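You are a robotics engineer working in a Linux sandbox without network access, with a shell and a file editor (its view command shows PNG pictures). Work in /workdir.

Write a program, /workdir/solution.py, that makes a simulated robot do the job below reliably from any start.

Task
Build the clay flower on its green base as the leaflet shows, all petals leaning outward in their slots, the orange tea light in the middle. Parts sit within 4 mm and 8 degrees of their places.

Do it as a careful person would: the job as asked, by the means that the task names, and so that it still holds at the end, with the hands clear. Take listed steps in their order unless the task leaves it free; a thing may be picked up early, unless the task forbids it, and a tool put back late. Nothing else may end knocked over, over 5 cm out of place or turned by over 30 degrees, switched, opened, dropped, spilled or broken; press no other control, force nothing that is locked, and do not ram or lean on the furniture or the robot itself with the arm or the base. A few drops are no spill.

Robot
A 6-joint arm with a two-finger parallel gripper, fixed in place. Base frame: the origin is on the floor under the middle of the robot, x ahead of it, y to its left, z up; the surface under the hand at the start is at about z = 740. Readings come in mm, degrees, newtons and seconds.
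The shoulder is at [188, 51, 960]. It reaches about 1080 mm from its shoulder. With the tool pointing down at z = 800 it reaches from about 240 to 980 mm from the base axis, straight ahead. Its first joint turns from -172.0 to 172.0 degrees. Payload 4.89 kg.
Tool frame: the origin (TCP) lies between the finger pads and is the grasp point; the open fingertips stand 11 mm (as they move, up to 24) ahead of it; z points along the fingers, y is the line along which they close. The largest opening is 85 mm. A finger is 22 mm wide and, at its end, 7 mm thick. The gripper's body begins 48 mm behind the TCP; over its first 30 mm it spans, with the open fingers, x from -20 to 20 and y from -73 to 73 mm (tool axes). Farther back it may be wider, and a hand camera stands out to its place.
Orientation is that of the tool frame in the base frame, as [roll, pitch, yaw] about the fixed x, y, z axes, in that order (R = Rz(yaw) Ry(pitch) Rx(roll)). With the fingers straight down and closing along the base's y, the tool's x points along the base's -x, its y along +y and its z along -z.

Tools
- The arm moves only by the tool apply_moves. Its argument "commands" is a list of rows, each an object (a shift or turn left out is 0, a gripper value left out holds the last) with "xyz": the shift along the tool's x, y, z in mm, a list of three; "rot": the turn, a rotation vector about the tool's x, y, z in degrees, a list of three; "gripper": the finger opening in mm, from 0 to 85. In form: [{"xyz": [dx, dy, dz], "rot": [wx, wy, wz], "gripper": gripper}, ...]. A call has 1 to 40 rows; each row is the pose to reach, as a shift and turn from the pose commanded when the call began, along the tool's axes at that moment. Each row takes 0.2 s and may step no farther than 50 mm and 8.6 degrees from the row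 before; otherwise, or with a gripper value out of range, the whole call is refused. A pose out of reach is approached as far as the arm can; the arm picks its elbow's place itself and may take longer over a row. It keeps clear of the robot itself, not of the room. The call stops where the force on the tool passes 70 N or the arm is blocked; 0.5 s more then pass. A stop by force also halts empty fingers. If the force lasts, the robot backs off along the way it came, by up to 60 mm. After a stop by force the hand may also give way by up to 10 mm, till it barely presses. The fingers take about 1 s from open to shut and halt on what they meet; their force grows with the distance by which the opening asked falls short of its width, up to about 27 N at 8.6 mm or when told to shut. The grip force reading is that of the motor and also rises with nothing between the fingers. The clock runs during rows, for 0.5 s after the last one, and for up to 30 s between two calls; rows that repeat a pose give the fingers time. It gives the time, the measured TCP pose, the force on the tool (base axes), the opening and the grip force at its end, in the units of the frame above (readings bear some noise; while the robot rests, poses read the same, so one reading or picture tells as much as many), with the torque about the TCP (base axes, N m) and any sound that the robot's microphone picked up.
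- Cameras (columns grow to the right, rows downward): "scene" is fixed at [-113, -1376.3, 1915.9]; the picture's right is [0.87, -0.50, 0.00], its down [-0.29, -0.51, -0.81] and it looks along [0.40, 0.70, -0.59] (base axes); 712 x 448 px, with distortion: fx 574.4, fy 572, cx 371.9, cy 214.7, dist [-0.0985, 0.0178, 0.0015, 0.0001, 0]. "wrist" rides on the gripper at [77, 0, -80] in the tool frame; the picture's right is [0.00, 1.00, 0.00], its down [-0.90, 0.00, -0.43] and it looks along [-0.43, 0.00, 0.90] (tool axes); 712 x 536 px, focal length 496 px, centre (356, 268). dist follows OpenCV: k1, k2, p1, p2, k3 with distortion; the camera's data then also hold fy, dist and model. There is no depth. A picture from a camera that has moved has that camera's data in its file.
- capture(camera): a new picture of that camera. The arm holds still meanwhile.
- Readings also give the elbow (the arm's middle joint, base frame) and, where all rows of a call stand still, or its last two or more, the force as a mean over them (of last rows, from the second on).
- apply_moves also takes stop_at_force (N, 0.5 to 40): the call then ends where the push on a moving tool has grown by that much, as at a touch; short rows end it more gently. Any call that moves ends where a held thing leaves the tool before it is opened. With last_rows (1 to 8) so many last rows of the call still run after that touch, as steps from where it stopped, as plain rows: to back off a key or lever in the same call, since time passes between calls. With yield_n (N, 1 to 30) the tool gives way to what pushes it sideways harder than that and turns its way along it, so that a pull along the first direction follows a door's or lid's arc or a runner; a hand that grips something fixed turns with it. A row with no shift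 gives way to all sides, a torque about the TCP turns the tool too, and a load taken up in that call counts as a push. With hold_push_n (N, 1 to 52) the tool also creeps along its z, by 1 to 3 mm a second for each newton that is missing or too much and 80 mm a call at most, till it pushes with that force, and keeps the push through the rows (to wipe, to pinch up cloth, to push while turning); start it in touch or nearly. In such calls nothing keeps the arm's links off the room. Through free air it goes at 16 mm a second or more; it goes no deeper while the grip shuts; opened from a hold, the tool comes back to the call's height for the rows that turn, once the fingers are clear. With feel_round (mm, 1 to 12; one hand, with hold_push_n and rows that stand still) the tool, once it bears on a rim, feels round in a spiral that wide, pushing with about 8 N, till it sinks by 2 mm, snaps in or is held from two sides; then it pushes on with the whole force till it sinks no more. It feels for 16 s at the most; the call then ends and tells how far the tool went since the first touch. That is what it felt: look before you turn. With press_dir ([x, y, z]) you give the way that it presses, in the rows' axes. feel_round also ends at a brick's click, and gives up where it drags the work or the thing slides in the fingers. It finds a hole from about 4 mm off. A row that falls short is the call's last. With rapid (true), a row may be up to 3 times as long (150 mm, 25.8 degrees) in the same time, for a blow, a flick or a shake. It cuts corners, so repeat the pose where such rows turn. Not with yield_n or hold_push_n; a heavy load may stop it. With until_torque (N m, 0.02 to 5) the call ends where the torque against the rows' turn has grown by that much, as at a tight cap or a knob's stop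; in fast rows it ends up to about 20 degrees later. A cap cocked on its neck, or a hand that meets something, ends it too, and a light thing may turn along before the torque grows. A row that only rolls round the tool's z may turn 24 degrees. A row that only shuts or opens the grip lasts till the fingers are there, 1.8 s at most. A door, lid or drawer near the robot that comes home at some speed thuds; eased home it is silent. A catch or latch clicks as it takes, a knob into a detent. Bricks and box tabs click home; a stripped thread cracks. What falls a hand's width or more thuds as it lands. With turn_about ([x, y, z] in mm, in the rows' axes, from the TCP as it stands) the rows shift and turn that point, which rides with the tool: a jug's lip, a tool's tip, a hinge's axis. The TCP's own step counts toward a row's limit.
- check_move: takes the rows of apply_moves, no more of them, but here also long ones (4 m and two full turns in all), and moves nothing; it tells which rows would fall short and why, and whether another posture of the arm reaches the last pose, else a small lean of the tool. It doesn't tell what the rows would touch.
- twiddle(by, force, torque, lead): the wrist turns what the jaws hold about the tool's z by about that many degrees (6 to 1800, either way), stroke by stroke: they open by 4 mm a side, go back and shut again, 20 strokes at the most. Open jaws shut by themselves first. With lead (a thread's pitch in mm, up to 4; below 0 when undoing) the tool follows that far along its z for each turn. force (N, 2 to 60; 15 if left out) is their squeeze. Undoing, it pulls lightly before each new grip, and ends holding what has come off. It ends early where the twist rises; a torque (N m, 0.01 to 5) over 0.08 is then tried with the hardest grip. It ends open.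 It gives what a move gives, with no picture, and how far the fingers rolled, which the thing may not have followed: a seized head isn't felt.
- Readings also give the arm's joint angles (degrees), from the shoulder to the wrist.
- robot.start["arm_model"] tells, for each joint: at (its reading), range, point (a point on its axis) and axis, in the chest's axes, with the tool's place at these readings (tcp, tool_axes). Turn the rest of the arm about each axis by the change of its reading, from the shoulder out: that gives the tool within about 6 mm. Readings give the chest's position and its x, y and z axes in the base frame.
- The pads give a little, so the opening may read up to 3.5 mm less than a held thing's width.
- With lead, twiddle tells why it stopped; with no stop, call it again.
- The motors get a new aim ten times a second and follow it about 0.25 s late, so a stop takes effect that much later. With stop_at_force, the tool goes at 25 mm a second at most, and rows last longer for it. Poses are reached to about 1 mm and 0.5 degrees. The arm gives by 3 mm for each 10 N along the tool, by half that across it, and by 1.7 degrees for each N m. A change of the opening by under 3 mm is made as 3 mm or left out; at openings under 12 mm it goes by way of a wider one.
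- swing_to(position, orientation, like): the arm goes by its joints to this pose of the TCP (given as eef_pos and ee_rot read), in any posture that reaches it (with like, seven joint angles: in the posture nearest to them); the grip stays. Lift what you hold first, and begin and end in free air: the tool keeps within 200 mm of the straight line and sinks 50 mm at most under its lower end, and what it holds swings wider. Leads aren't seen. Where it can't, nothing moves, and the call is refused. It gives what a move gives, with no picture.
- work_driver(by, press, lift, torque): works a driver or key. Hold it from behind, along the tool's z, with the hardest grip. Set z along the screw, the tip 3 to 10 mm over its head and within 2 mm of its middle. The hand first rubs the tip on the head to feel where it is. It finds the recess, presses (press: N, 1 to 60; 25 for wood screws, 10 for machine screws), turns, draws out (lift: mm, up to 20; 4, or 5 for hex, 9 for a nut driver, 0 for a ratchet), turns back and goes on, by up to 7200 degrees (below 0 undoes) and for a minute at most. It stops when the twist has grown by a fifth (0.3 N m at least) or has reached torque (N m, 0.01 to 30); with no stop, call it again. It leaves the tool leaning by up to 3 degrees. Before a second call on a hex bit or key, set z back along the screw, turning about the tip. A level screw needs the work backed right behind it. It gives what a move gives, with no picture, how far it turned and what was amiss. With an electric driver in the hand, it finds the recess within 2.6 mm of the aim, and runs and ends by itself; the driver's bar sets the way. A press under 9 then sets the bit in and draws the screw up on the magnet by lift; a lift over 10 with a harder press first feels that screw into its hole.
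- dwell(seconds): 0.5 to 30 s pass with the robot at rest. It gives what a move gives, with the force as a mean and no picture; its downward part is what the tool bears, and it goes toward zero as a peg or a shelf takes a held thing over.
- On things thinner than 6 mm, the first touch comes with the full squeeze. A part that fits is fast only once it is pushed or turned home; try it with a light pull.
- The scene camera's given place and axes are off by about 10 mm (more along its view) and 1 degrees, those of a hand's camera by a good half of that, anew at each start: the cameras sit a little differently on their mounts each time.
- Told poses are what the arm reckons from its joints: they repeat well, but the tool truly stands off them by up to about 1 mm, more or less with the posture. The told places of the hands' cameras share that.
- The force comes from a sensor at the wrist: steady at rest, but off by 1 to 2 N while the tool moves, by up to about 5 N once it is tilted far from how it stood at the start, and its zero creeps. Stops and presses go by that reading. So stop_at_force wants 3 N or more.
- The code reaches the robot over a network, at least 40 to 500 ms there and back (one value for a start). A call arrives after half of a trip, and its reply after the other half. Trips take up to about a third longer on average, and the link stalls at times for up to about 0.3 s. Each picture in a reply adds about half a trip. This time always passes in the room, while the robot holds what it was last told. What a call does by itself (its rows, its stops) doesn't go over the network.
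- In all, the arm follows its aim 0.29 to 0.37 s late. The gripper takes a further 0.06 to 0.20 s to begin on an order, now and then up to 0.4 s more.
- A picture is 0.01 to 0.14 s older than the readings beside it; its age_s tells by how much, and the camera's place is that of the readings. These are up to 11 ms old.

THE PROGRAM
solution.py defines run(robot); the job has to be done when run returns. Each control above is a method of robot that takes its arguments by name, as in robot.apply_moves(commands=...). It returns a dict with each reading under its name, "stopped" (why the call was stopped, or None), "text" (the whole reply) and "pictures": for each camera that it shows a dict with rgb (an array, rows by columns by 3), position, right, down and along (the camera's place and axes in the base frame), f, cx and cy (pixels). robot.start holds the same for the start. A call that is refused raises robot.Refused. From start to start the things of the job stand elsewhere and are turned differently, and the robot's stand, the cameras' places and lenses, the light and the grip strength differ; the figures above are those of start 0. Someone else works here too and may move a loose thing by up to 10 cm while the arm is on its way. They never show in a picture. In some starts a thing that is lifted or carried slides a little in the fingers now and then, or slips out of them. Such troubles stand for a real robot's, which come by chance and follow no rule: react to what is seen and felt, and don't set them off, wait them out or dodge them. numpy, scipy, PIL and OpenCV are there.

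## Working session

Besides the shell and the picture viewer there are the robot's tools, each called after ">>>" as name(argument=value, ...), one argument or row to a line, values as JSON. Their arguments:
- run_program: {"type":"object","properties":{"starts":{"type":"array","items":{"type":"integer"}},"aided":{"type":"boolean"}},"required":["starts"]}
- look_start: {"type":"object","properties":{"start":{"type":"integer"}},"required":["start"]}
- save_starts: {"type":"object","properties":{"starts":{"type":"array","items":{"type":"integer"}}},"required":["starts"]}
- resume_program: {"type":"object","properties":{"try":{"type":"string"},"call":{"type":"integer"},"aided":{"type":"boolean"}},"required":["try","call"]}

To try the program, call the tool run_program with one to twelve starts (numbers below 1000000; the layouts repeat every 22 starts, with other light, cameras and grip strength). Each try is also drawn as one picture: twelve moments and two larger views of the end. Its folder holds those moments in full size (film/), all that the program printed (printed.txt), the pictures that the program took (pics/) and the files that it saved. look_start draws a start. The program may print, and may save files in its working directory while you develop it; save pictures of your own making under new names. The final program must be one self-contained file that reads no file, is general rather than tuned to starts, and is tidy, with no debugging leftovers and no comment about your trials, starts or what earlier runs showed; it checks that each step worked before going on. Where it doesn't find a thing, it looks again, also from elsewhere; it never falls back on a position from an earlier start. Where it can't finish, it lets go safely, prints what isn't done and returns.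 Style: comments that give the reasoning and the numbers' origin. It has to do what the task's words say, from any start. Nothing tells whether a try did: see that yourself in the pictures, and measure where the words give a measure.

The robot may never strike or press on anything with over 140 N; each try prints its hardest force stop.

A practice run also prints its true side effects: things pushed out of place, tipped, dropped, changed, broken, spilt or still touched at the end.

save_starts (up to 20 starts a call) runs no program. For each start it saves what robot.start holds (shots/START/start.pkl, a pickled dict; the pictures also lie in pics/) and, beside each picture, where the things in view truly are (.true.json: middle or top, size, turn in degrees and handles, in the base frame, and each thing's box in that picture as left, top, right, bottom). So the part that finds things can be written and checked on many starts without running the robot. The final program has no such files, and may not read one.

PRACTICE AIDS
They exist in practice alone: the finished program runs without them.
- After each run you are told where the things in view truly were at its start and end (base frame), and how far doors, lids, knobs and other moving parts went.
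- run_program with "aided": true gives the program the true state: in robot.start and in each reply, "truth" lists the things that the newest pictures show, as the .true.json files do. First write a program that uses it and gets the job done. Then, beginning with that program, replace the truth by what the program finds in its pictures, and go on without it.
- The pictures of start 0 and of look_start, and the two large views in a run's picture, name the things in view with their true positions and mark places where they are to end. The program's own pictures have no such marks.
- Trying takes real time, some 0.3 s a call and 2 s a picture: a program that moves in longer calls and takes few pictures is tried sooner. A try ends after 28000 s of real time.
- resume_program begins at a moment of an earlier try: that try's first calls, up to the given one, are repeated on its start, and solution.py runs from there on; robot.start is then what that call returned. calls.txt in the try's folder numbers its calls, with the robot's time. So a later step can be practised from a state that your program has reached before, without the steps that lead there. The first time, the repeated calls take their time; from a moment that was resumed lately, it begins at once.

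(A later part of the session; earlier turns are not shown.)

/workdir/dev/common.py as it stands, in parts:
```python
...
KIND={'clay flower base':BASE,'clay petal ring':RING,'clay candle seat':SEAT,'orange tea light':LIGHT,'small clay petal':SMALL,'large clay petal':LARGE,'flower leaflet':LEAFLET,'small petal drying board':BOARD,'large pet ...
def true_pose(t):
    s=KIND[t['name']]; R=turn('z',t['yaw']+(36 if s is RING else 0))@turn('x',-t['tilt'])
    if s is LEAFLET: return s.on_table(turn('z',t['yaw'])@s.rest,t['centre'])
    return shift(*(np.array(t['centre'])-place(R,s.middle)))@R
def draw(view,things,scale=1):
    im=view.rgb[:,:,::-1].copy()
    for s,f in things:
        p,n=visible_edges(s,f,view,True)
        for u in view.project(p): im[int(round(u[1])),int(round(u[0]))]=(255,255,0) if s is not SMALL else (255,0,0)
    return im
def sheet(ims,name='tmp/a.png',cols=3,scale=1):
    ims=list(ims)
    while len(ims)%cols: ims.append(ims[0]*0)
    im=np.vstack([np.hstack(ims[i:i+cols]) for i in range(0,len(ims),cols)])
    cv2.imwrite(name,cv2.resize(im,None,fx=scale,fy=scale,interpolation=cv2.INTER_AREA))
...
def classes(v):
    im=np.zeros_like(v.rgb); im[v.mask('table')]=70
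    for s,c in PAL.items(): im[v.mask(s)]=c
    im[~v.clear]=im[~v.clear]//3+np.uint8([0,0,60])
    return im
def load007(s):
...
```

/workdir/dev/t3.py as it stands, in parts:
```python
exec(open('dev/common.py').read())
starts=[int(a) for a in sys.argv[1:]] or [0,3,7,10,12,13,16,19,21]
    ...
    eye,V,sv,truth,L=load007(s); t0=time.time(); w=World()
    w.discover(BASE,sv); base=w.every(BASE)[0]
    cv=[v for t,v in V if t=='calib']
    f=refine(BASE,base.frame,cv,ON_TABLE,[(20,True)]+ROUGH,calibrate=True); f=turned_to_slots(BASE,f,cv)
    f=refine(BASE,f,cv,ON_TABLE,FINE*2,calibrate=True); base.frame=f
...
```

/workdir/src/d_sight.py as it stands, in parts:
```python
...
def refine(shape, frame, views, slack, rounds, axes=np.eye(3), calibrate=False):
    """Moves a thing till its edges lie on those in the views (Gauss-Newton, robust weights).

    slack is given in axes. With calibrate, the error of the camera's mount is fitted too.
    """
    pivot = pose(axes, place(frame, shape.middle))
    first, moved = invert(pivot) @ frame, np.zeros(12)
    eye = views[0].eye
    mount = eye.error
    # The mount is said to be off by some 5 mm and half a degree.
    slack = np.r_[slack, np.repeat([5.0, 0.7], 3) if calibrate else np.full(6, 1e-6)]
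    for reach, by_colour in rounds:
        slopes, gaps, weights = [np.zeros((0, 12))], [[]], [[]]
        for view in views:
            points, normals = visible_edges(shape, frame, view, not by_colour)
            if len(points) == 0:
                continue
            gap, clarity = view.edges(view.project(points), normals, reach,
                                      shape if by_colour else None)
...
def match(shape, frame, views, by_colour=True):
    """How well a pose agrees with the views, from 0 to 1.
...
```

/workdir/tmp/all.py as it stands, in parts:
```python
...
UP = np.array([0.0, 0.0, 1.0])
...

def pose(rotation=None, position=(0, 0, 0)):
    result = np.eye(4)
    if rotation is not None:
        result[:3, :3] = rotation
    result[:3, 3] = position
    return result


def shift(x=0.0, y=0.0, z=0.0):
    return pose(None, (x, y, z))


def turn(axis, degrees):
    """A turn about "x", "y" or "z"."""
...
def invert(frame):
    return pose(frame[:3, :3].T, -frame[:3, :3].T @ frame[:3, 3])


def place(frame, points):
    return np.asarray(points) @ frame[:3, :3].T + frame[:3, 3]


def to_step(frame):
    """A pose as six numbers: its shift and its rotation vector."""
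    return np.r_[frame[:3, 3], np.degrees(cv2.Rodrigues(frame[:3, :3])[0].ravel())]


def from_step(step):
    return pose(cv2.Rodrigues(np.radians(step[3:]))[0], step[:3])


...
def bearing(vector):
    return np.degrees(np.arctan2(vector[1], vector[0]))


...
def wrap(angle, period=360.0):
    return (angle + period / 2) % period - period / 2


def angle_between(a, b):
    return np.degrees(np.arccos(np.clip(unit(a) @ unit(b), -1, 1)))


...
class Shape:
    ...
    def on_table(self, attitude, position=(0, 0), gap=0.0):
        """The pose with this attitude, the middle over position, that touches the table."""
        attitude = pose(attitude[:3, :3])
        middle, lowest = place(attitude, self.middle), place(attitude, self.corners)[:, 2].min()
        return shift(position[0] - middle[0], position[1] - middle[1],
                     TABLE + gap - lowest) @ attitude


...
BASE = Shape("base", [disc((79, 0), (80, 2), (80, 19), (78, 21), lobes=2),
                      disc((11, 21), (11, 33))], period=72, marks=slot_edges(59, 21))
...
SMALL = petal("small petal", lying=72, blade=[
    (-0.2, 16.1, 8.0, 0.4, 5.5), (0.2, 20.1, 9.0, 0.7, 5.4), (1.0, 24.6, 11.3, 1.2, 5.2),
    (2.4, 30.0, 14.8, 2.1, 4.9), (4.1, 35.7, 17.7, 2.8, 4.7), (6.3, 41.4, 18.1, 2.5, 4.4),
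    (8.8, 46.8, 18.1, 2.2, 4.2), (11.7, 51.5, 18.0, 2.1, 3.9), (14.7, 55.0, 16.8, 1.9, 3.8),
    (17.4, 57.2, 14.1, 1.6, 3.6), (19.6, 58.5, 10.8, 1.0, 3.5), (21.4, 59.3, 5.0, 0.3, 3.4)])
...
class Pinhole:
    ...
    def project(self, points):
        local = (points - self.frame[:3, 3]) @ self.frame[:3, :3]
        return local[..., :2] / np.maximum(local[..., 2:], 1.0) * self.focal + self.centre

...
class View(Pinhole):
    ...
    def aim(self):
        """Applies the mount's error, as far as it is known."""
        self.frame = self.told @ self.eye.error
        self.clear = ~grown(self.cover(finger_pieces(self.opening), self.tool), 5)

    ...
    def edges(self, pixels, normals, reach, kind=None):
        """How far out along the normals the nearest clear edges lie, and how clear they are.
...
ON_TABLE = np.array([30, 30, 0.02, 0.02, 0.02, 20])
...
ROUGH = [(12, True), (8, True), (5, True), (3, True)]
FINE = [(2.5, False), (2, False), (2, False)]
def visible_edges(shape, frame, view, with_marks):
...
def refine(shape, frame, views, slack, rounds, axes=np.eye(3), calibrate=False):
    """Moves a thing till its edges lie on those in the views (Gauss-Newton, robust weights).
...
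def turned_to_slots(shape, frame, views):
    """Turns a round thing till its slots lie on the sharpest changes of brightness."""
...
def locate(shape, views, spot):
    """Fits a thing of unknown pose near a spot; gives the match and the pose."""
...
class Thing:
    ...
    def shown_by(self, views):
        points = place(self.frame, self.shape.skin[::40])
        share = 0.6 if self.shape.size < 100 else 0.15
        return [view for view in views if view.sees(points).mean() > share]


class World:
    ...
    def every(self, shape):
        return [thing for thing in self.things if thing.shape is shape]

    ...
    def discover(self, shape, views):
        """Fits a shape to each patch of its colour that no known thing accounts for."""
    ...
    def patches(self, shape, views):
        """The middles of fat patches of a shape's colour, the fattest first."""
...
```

```bash
cd /workdir && cat > dev/t4.py <<'EOF'
exec(open('dev/common.py').read())
from scipy.optimize import least_squares
for s in [0,3,7,10,12,16]:
    eye,V,sv,truth,L=load007(s)
    print({k:v for k,v in L[1]['pic'].items() if k not in('rgb','position','right','down','along')}, to_step(invert(V[0][1].tool)@V[0][1].told))
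    t=[t for t in truth if 'base' in t['name']][0]; f=true_pose(t)@shift(y=-1.7); f[2,3]=740
    cv=[v for t,v in V if t=='calib']
    f=refine(BASE,f,cv,ON_TABLE,[(20,True)]+ROUGH,calibrate=True); f=turned_to_slots(BASE,f,cv)
    f=refine(BASE,f,cv,ON_TABLE,FINE*2,calibrate=True)
    for t,v in V: v.aim()
    M=[]
    for tag,v in V:
        if Thing(BASE,f).shown_by([v]):
            g=refine(BASE,f,[v],np.array([30,30,10,1,1,20]),ROUGH+FINE)
            p,n=visible_edges(BASE,g,v,True); d,c=v.edges(v.project(p),n,2); k=c>.5
            M.append((v,place(invert(g),p)[k],(v.project(p)+n*d[:,None])[k],n[k]))
    def res(x,free):
        y=np.zeros(15); y[free]=x; r=[]
        for v,P,q,n in M:
            l=place(invert(v.told@from_step(y[:6]))@shift(y[6],y[7],y[9])@f@turn('z',y[8]),P); u=l[:,:2]/l[:,2:]
            u=u*(1+y[11]*(u**2).sum(1,keepdims=True))*(495.8+y[10])*[1,1+y[14]/100]+[356+y[12],268+y[13]]
            r.append(((u-q)*n).sum(1))
        return np.concatenate(r)
    for free in [list(range(9)),list(range(10)),list(range(9))+[10],list(range(9))+[10,11],list(range(15))]:
        r=least_squares(res,np.zeros(len(free)),args=(free,),loss='soft_l1',f_scale=.5,x_scale='jac'); print(s,len(M),'%.3f'%np.abs(r.fun).mean(),r.x)
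EOF
time python dev/t4.py
```

```text
{'f': 495.8, 'cx': 356.0, 'cy': 268.0, 'age_s': 0.015} [ 76.92   0.13 -79.89 -19.91 -20.07  88.47]
0 10 0.867 [ 0.06 -3.43 -2.31 -0.44  0.32 -0.17  0.04 -0.05 -0.1 ]
0 10 0.870 [ 0.07 -3.31 -2.71 -0.45  0.32 -0.18  0.05 -0.05 -0.1   0.41]
0 10 0.867 [ 0.05 -3.44 -2.55 -0.44  0.32 -0.17  0.04 -0.05 -0.1   0.48]
0 10 0.867 [ 0.05 -3.44 -2.58 -0.44  0.32 -0.17  0.04 -0.05 -0.1   0.6  -0.  ]
0 10 0.868 [-0.01 -3.15 -3.86 -0.76  0.31 -0.17  0.05 -0.05 -0.1   0.54  2.08 -0.   -0.3   3.   -0.17]
{'f': 495.8, 'cx': 356.0, 'cy': 268.0, 'age_s': 0.068} [ 77.22  -0.27 -79.74 -19.97 -19.9   88.48]
3 12 1.085 [-2.75  4.1   1.76 -0.11 -0.43 -0.33  0.04  0.    0.59]
3 12 1.086 [-2.75  4.12  1.71 -0.11 -0.43 -0.33  0.04  0.    0.59  0.06]
3 12 1.072 [-2.76  4.    0.64 -0.14 -0.42 -0.33  0.04  0.01  0.6   2.3 ]
3 12 1.063 [-2.74  3.88  0.62 -0.16 -0.42 -0.34  0.04  0.01  0.6   1.29  0.01]
3 12 1.045 [-2.73  3.79  1.21  0.31 -0.44 -0.34  0.05  0.02  0.6   0.43  0.09  0.01 -0.16 -4.7  -0.06]
{'f': 495.8, 'cx': 356.0, 'cy': 268.0, 'age_s': 0.021} [ 77.09  -0.08 -79.98 -20.14 -19.93  88.43]
7 8 0.458 [ 1.21 -0.48 14.97 -0.27  0.22  0.06  0.01  0.01  0.39]
7 8 0.453 [ 1.21 -0.41 14.81 -0.27  0.22  0.05  0.01  0.01  0.39  0.17]
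7 8 0.450 [ 1.17 -0.55 14.16 -0.29  0.23  0.05  0.01  0.01  0.4   1.79]
7 8 0.448 [ 1.16 -0.58 14.24 -0.3   0.23  0.05  0.01  0.01  0.41  1.22  0.  ]
7 8 0.436 [ 1.11 -0.31 13.42 -0.49  0.33  0.06  0.02  0.01  0.41  0.12  3.11  0.    0.83  2.13 -0.23]
{'f': 495.8, 'cx': 356.0, 'cy': 268.0, 'age_s': 0.04} [ 76.83   0.14 -79.82 -19.99 -20.    88.36]
10 9 0.449 [ 0.73  4.77 -5.06 -0.72  0.17 -0.09  0.02  0.02 -0.05]
10 9 0.444 [ 0.73  4.92 -5.39 -0.72  0.17 -0.09  0.02  0.02 -0.04  0.35]
10 9 0.443 [ 0.71  4.77 -4.78 -0.72  0.18 -0.08  0.02  0.02 -0.05 -0.56]
10 9 0.442 [ 0.71  4.8  -4.95 -0.72  0.18 -0.08  0.02  0.02 -0.05  0.17 -0.  ]
10 9 0.435 [ 0.72  5.09 -6.12 -1.04  0.15 -0.09  0.02  0.03 -0.04  0.36  1.85 -0.01 -0.23  3.12 -0.21]
{'f': 495.8, 'cx': 356.0, 'cy': 268.0, 'age_s': 0.031} [ 76.7    0.21 -79.84 -20.03 -20.11  88.4 ]
12 10 0.755 [-2.82 -5.33 20.88 -0.29  0.06 -0.02  0.01  0.02  1.01]
12 10 0.725 [-2.87 -4.97 20.11 -0.29  0.07 -0.01  0.    0.04  1.01  0.84]
12 10 0.755 [-2.82 -5.33 20.83 -0.29  0.07 -0.02  0.01  0.02  1.01  0.13]
12 10 0.749 [-2.84 -5.4  20.87 -0.3   0.07 -0.01  0.01  0.02  1.01 -0.66  0.01]
12 10 0.720 [-2.9  -5.15 20.45 -0.12  0.18 -0.01  0.    0.04  1.02  0.8  -1.21  0.01  0.96 -1.74  0.11]
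{'f': 495.8, 'cx': 356.0, 'cy': 268.0, 'age_s': 0.049} [ 76.69  -0.12 -79.64 -19.97 -20.06  88.38]
16 8 0.478 [-5.87 -2.74 -4.82  0.29  0.32  0.29  0.02  0.02  0.24]
16 8 0.469 [-5.85 -2.95 -4.21  0.29  0.32  0.29  0.02  0.01  0.25 -0.65]
16 8 0.468 [-5.84 -2.8  -5.74  0.26  0.32  0.29  0.02  0.02  0.24  1.79]
16 8 0.468 [-5.84 -2.79 -5.75  0.26  0.32  0.29  0.02  0.02  0.24  1.81 -0.  ]
16 8 0.449 [-5.97 -2.81 -5.5   0.13  0.19  0.3   0.01  0.01  0.24 -0.54  2.59 -0.   -1.43  1.44 -0.2 ]
real	0m9.595s
user	0m13.961s
sys	0m0.337s
```

```bash
cd /workdir && python - <<'EOF'
s=open('src/d_sight.py').read()
s=s.replace("""    # The mount is said to be off by some 5 mm and half a degree.
    slack = np.r_[slack, np.repeat([5.0, 0.7], 3) if calibrate else np.full(6, 1e-6)]""","""    # The mount is said to be off by some 5 mm (more along the view) and half a degree.
    slack = np.r_[slack, (5, 5, 15, 0.7, 0.7, 0.7) if calibrate else np.full(6, 1e-6)]""")
open('src/d_sight.py','w').write(s)
s=open('dev/t3.py').read()
s=s.replace("""    w.discover(BASE,sv); base=w.every(BASE)[0]
    cv=[v for t,v in V if t=='calib']
    f=refine(BASE,base.frame,cv,ON_TABLE,[(20,True)]+ROUGH,calibrate=True)""","""    base=Thing(BASE,BASE.on_table(np.eye(4),w.patches(BASE,sv[:1])[0])); w.things.append(base)
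    cv=[v for t,v in V if t=='calib']+base.shown_by(sv)
    f=refine(BASE,base.frame,cv,ON_TABLE,[(45,True),(25,True)]+ROUGH[:1],calibrate=True)
    f=max((f@turn('z',a) for a in range(0,72,6)),key=lambda g:match(BASE,g,cv[:1]))
    f=refine(BASE,f,cv,ON_TABLE,ROUGH,calibrate=True)""")
open('dev/t3.py','w').write(s)
EOF
time python dev/t3.py
```

```text
0 calib [ 0.13 -3.5  -2.35 -0.46  0.3  -0.2 ] match 0.80 t 0.7
   leaflet t 1.3
   [1, 1, 1, 1, 6, 5, 2, 1] [(1024, -716, 155), (964, -539, 155), (551, -793, 75), (1375, -337, 35), (1099, 148, 155), (780, 638, 35), (883, 149, 155)] t 11.6
    tea light [-0.04 -0.19 -0.14] ang 4.3 yaw 0.0 tilt 0 match 0.71 3
    large petal [-0.74 -0.51  0.46] ang 6.2 yaw 0.4 tilt 51 match 0.77 1
    large petal [ 0.33 -0.44 -2.3 ] ang 3.3 yaw 0.1 tilt 36 match 0.83 2
3 calib [-2.82  4.19  1.61 -0.11 -0.41 -0.33] match 0.82 t 0.6
   leaflet t 1.0
   [1, 1, 1, 2, 5, 5, 2, 1] [(1191, 406, 155), (1021, 480, 155), (992, 36, 75), (913, 7, 85)] t 12.3
    large petal [-0.92 -0.84  0.37] ang 3.4 yaw -1.4 tilt 37 match 0.88 1
7 calib [ 1.13 -0.62 14.95 -0.3   0.24  0.07] match 0.80 t 0.6
   leaflet t 1.1
   [1, 1, 1, 1, 4, 5, 2, 1] [(1184, 507, 105), (1094, 486, 145), (1026, 541, 125), (950, 42, 75)] t 13.0
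    large petal [ 0.07 -0.99  1.19] ang 5.3 yaw 0.5 tilt 35 match 0.83 3
    large petal [0.05 0.03 0.69] ang 6.3 yaw 2.4 tilt 37 match 0.86 2
   MISSING {'name': 'small clay petal', 'centre': [673.0, 574.0, 751.0], 'size': [36.0, 26.0, 61.0], 'yaw': -127.0, 'tilt': 77, 'foot_top_z': [723.0, 780.0]}
10 calib [ 0.64  4.75 -5.07 -0.73  0.2  -0.08] match 0.85 t 0.6
   leaflet t 1.1
   [1, 1, 2, 2, 4, 5, 2, 0] [(799, -15, 95)] t 18.7
    large petal [-0.53  0.34  1.11] ang 0.4 yaw 4.8 tilt 34 match 0.87 1
    large petal [0.29 0.88 0.16] ang 3.1 yaw 0.0 tilt 51 match 0.82 3
   MISSING {'name': 'small clay petal', 'centre': [797.0, -15.0, 744.0], 'size': [36.0, 26.0, 61.0], 'yaw': -37.0, 'tilt': 72, 'foot_top_z': [722.0, 766.0]}
   MISSING {'name': 'flower leaflet', 'centre': [917.0, 393.0, 873.0], 'size': [420.0, 193.0, 265.0], 'yaw': -91.0, 'tilt': 0, 'foot_top_z': [740.0, 1005.0]}
    drying board [ 1.8   1.88 -0.  ] ang 0.0 yaw -0.2 tilt 0 match 0.60 2
12 calib [-2.75 -5.4  20.71 -0.33  0.04  0.03] match 0.80 t 0.8
   leaflet t 1.4
   [1, 1, 1, 1, 5, 5, 2, 1] [(969, -831, 155), (986, -165, 155)] t 16.7
    base [ 2.71 -0.32  0.5 ] ang 0.0 yaw 0.4 tilt 0 match 0.70 4
    candle seat [ 0.96 -2.17  1.45] ang 1.3 yaw -0.0 tilt 0 match 0.89 2
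    small petal [ 0.85 -2.21 -1.37] ang 0.6 yaw 0.3 tilt 72 match 0.91 2
    drying board [ 2.72 -2.84  0.  ] ang 0.0 yaw -0.3 tilt 0 match 0.75 3
13 calib [-3.04  2.28 12.63  0.08 -0.34 -0.81] match 0.81 t 0.7
   leaflet t 1.2
   [1, 1, 1, 1, 5, 5, 2, 1] [(1321, 270, 155), (1104, 500, 115), (1171, 403, 155), (1024, 486, 155), (953, 541, 135), (956, 70, 75), (879, 41, 85)] t 15.3
    base [ 2.73 -0.11  0.5 ] ang 0.0 yaw 0.2 tilt 0 match 0.65 4
    candle seat [ 0.58 -2.39  1.54] ang 0.7 yaw 0.0 tilt 0 match 0.85 1
    large petal [ 2.41 -2.14  0.48] ang 3.4 yaw -0.4 tilt 51 match 0.79 2
    large petal [ 2.51 -1.74 -0.18] ang 4.9 yaw 1.0 tilt 36 match 0.83 3
    large petal [ 1.95 -1.47 -0.03] ang 5.2 yaw -1.1 tilt 51 match 0.78 2
    large petal [ 1.8  -1.73  1.07] ang 1.0 yaw 0.4 tilt 51 match 0.80 1
    small petal [ 1.28 -1.29  1.43] ang 155.4 yaw -0.1 tilt 103 match 0.80 2
    drying board [ 1.96 -1.8  -0.  ] ang 0.0 yaw 0.9 tilt 0 match 0.67 4
16 calib [-5.86 -2.78 -4.77  0.28  0.32  0.29] match 0.79 t 0.8
   leaflet t 1.3
   [1, 1, 1, 1, 5, 5, 2, 1] [(1109, 460, 155), (983, 520, 155), (-289, 896, 155)] t 17.0
    large petal [-0.26  0.07 -0.44] ang 10.9 yaw -0.1 tilt 54 match 0.77 1
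    large petal [-0.36 -1.29  1.5 ] ang 3.7 yaw -0.2 tilt 51 match 0.80 3
19 calib [-5.32  0.76  3.02 -0.13  0.17 -0.19] match 0.79 t 0.7
   leaflet t 1.3
   [1, 1, 1, 1, 6, 5, 2, 1] [(528, -1038, 155), (662, -844, 155), (1251, 567, 155)] t 16.2
    small petal [ 0.3  -0.72  1.75] ang 12.9 yaw -0.5 tilt 76 match 0.79 2
21 calib [ 1.14 -2.32 -5.14 -0.45 -0.24  0.05] match 0.79 t 0.7
   leaflet t 1.4
   [1, 1, 1, 1, 5, 6, 2, 1] [(844, 78, 75), (1081, 478, 155), (949, 555, 155), (-332, 947, 155), (-274, 457, 135)] t 15.3
    tea light [-0.22 -0.76  0.13] ang 5.7 yaw -0.0 tilt 0 match 0.70 2
    large petal [-0.45  0.6  -0.29] ang 19.4 yaw 1.3 tilt 56 match 0.78 2
    large petal [ 0.1   0.64 -1.83] ang 7.3 yaw -1.5 tilt 37 match 0.79 2
('candle seat', np.False_) 4 [0.51, 0.5, 0.45, 0.45]
('candle seat', np.True_) 13 [0.79, 0.83, 0.83, 0.83, 0.83, 0.83, 0.84, 0.84, 0.85, 0.85, 0.85, 0.86]
('drying board', np.False_) 2 [0.46, 0.19]
('drying board', np.True_) 51 [0.59, 0.6, 0.6, 0.6, 0.6, 0.6, 0.6, 0.6, 0.6, 0.61, 0.63, 0.63]
('large petal', np.False_) 22 [0.79, 0.78, 0.5, 0.43, 0.34, 0.18, 0.16, 0.16, 0.12, 0.12, 0.12, 0.11]
('large petal', np.True_) 74 [0.69, 0.73, 0.73, 0.73, 0.73, 0.73, 0.74, 0.74, 0.75, 0.75, 0.75, 0.75]
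('leaflet', np.False_) 45 [0.53, 0.52, 0.51, 0.51, 0.51, 0.51, 0.47, 0.47, 0.43, 0.43, 0.43, 0.4]
('ring', np.False_) 14 [0.24, 0.23, 0.21, 0.21, 0.18, 0.15, 0.14, 0.12, 0.12, 0.11, 0.1, 0.1]
('ring', np.True_) 36 [0.65, 0.65, 0.78, 0.78, 0.78, 0.78, 0.81, 0.81, 0.81, 0.81, 0.83, 0.83]
('small petal', np.False_) 117 [0.59, 0.58, 0.49, 0.48, 0.47, 0.47, 0.47, 0.46, 0.45, 0.45, 0.44, 0.44]
('small petal', np.True_) 84 [0.06, 0.69, 0.72, 0.74, 0.74, 0.75, 0.75, 0.76, 0.76, 0.78, 0.78, 0.78]
('tea light', np.False_) 40 [0.66, 0.62, 0.49, 0.41, 0.28, 0.27, 0.17, 0.11, 0.08, 0.08, 0.07, 0.07]
('tea light', np.True_) 12 [0.66, 0.67, 0.67, 0.73, 0.74, 0.74, 0.78, 0.79, 0.82, 0.84, 0.87, 0.88]
real	2m20.359s
user	2m18.701s
sys	0m0.417s
```

```bash
cd /workdir && cat > dev/t5.py <<'EOF'
exec(open('dev/common.py').read())
eye,V,sv,truth,L=load007(10); ims=[sv[k].rgb[:,:,::-1] for k in (1,2,3)]+[classes(sv[k]) for k in (1,2,3)]
eye,V,sv,truth,L=load007(7); od=[v for t,v in V if t[0]=='odd' and t[1]['tilt']==77]
print([t for t,v in V if t[0]=='odd'])
ims+=[sv[3].rgb[:,:,::-1],classes(sv[3]),od[0].rgb[:,:,::-1] if od else classes(sv[2])]
sheet(ims,scale=.8)
EOF
python dev/t5.py
```

```text
[('odd', {'name': 'large clay petal', 'centre': [266.0, 747.0, 754.0], 'size': [52.0, 47.0, 53.0], 'yaw': -13.0, 'tilt': 35, 'foot_top_z': [717.0, 790.0]}), ('odd', {'name': 'large clay petal', 'centre': [266.0, 747.0, 754.0], 'size': [52.0, 47.0, 53.0], 'yaw': -13.0, 'tilt': 35, 'foot_top_z': [717.0, 790.0]}), ('odd', {'name': 'large clay petal', 'centre': [423.0, 782.0, 754.0], 'size': [52.0, 47.0, 53.0], 'yaw': 129.0, 'tilt': 37, 'foot_top_z': [715.0, 793.0]}), ('odd', {'name': 'large clay petal', 'centre': [423.0, 782.0, 754.0], 'size': [52.0, 47.0, 53.0], 'yaw': 129.0, 'tilt': 37, 'foot_top_z':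 [715.0, 793.0]}), ('odd', {'name': 'small clay petal', 'centre': [673.0, 574.0, 751.0], 'size': [36.0, 26.0, 61.0], 'yaw': -127.0, 'tilt': 77, 'foot_top_z': [723.0, 780.0]}), ('odd', {'name': 'small clay petal', 'centre': [673.0, 574.0, 751.0], 'size': [36.0, 26.0, 61.0], 'yaw': -127.0, 'tilt': 77, 'foot_top_z': [723.0, 780.0]})]
```

View /workdir/tmp/a.png

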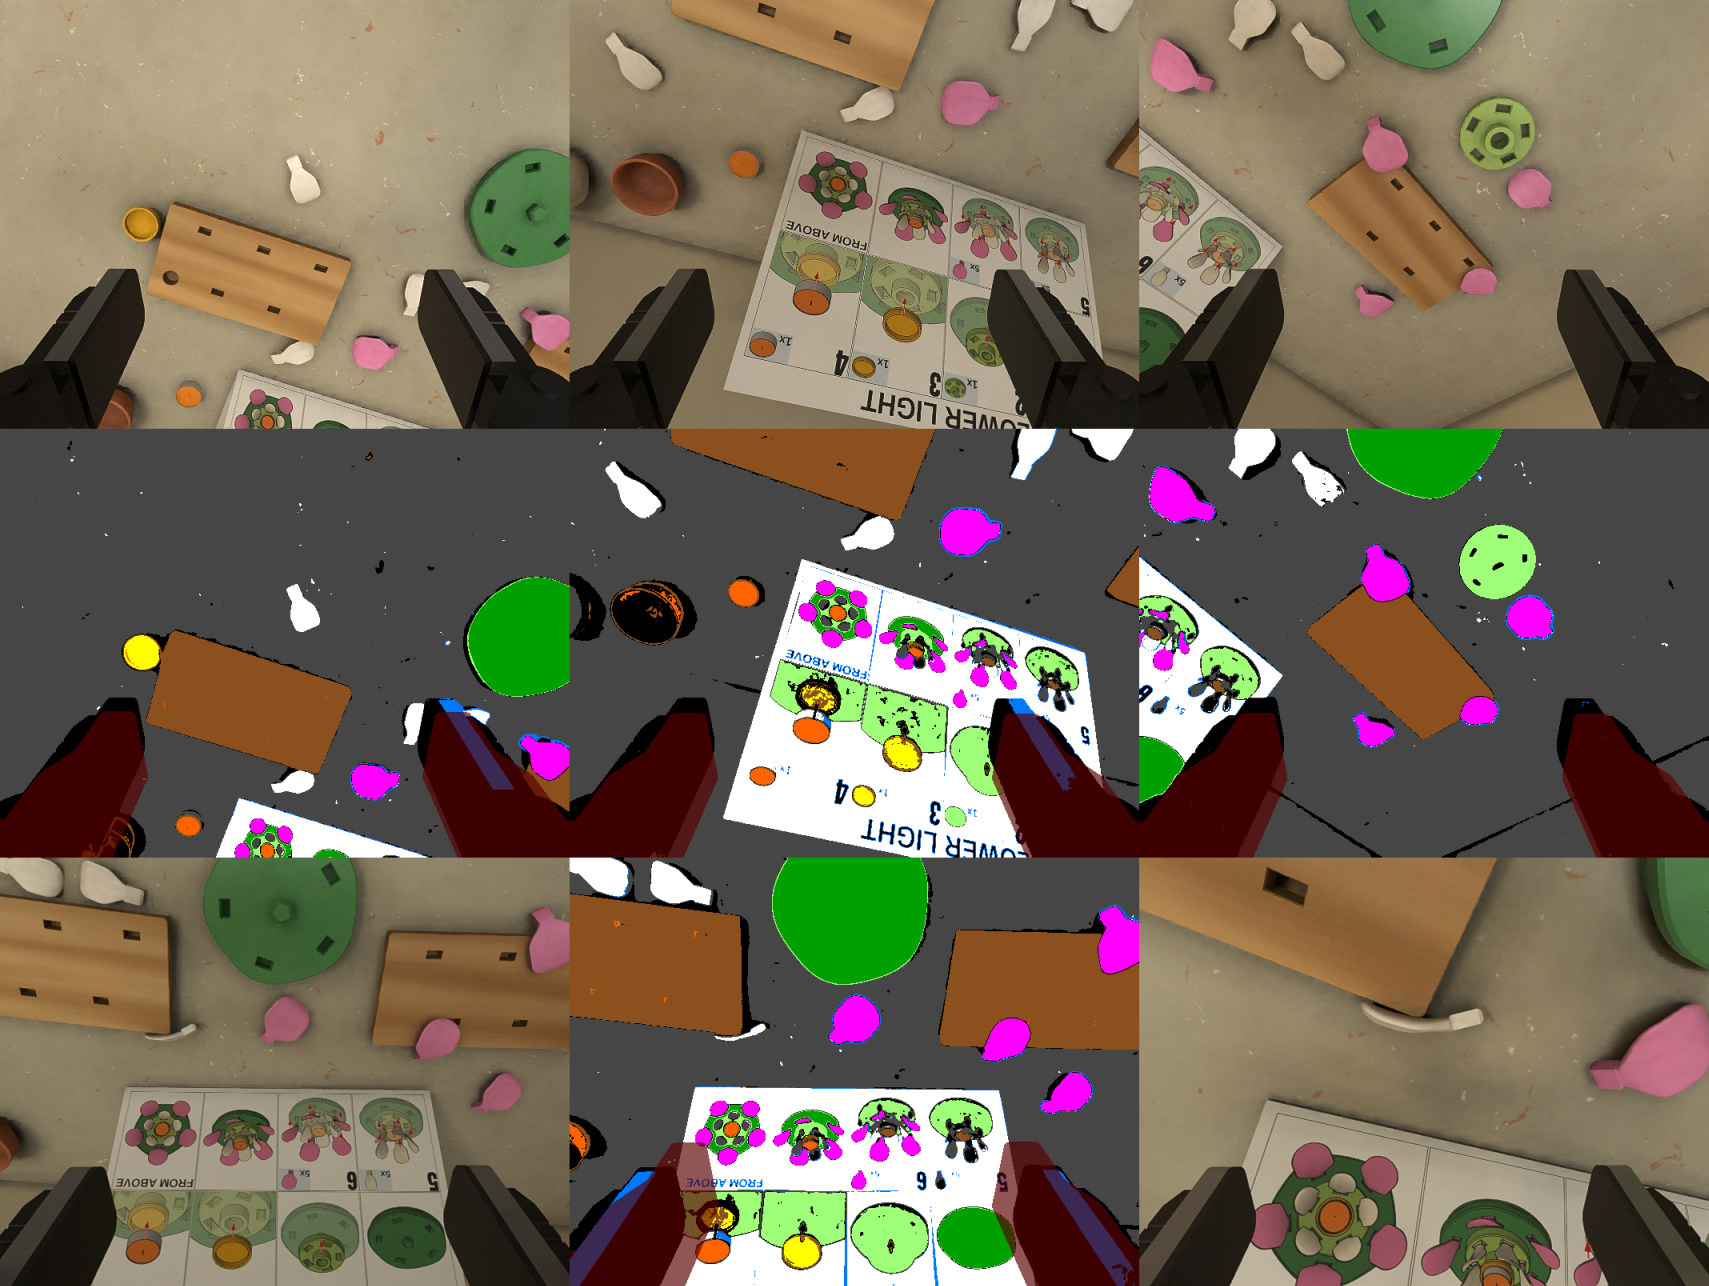

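```bash
cd /workdir && cat > dev/t6.py <<'EOF'
exec(open('dev/common.py').read())
ims=[]
for s in [0,3,7,10,12,13,16,19,21]:
    eye,V,sv,truth,L=load007(s); eye.error=pickle.load(open(f'tmp/world{s}.pkl','rb'))[2]
    for t,v in V: v.aim()
    G={}
    for t,v in V:
        if t[0]=='odd': G.setdefault(str(t[1]),(t[1],[]))[1].append(v)
    for t,vs in G.values():
        k=KIND[t['name']]; f0=true_pose(t); t0=time.time()
        sc,f=locate(k,vs,np.array(t['centre'])+[3,-4,0])
        print(s,k.name,'tilt',t['tilt'],len(vs),'score %.2f'%sc,place(f,k.middle)-t['centre'],'tilt %.1f'%angle_between(f[:3,2],UP),'yaw %.1f'%wrap(bearing(f[:3,0])-t['yaw']),'roll %.1f'%np.degrees(np.arcsin(f[2,0])),'low %.1f'%(place(f,k.corners)[:,2].min()-740),'t %.1f'%(time.time()-t0))
        if (k is SMALL and t['tilt']!=72) or t['tilt'] in(54,56):
            for v in vs:
                u=v.project(np.array(t['centre'],float)).astype(int); c=(slice(u[1]-100,u[1]+100),slice(u[0]-110,u[0]+110))
                ims.append(cv2.resize(np.hstack([draw(v,[(k,f)])[c],classes(v)[c]]),None,fx=1.1,fy=1.1))
sheet(ims,cols=4)
EOF
python dev/t6.py
```

```text
0 large petal tilt 36 2 score 0.75 [ 0.08 -0.1  -0.35] tilt 37.4 yaw 0.3 roll -2.6 low 1.7 t 0.8
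0 small petal tilt 72 2 score 0.68 [-0.17  0.03  0.17] tilt 74.0 yaw 0.5 roll -0.3 low -0.8 t 0.7
3 large petal tilt 34 2 score 0.76 [ 0.01 -0.47 -0.46] tilt 33.6 yaw -1.3 roll -0.9 low -1.1 t 0.5
3 large petal tilt 37 2 score 0.84 [-0.54 -0.5  -0.41] tilt 38.0 yaw -0.5 roll -4.3 low 2.7 t 0.6
3 small petal tilt 72 2 score 0.80 [ 0.08 -0.58 -0.66] tilt 72.1 yaw -0.2 roll -0.8 low -0.8 t 0.6
7 large petal tilt 35 2 score 0.77 [-0.26 -0.75  0.11] tilt 37.7 yaw 0.3 roll 3.2 low 2.2 t 0.6
7 large petal tilt 37 2 score 0.77 [-0.12  0.39 -0.05] tilt 37.3 yaw 1.2 roll -7.8 low 1.2 t 0.5
7 small petal tilt 77 2 score 0.25 [ 0.1   1.09 -0.68] tilt 83.5 yaw 16.3 roll 61.8 low -3.6 t 0.4
10 large petal tilt 34 1 score 0.86 [ 0.83  0.94 -0.31] tilt 35.1 yaw -0.6 roll -1.9 low -0.3 t 0.4
10 large petal tilt 34 2 score 0.77 [-0.16 -0.07 -0.46] tilt 34.7 yaw -0.4 roll -0.6 low -0.5 t 0.5
10 small petal tilt 72 2 score 0.59 [-0.06  0.64  0.06] tilt 72.0 yaw -0.1 roll -0.0 low -0.0 t 0.5
12 small petal tilt 72 2 score 0.63 [ 0.72 -1.47  0.07] tilt 72.0 yaw -0.2 roll -0.0 low -0.0 t 0.5
13 large petal tilt 36 2 score 0.81 [ 2.61 -0.95 -0.94] tilt 36.7 yaw 0.3 roll 7.3 low 0.1 t 0.6
13 small petal tilt 103 2 score 0.64 [ 1.5  -1.15 -0.18] tilt 101.7 yaw 0.0 roll -2.2 low -1.1 t 0.5
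13 small petal tilt 72 2 score 0.67 [ 0.98 -1.5   0.06] tilt 72.0 yaw 0.3 roll 0.0 low -0.0 t 0.6
16 large petal tilt 54 2 score 0.69 [ 0.17  0.66 -0.43] tilt 54.8 yaw -1.0 roll 17.5 low -2.3 t 0.5
16 small petal tilt 47 2 score 0.58 [ 0.58  1.34 -2.55] tilt 49.6 yaw -3.3 roll 6.1 low -2.2 t 0.4
16 small petal tilt 72 2 score 0.62 [-0.83 -0.53 -0.11] tilt 73.7 yaw -0.3 roll -2.4 low -1.0 t 0.6
19 small petal tilt 76 2 score 0.67 [ 0.38 -1.18  0.08] tilt 75.9 yaw -1.0 roll 44.7 low -0.2 t 0.5
19 small petal tilt 52 2 score 0.63 [-0.21 -0.59  1.02] tilt 51.9 yaw 1.7 roll -3.4 low -0.2 t 0.5
19 small petal tilt 72 2 score 0.64 [ 0.11 -0.93  0.07] tilt 72.0 yaw -0.5 roll -0.0 low -0.0 t 0.6
21 large petal tilt 56 2 score 0.78 [-0.04  0.96 -0.7 ] tilt 56.4 yaw -0.7 roll 29.2 low -1.7 t 0.5
21 large petal tilt 37 2 score 0.78 [-0.32 -0.33  0.12] tilt 38.5 yaw -0.4 roll -5.5 low 2.4 t 0.6
21 small petal tilt 72 2 score 0.65 [-0.67  0.32 -0.44] tilt 72.3 yaw 0.4 roll 0.5 low -0.6 t 0.7
```

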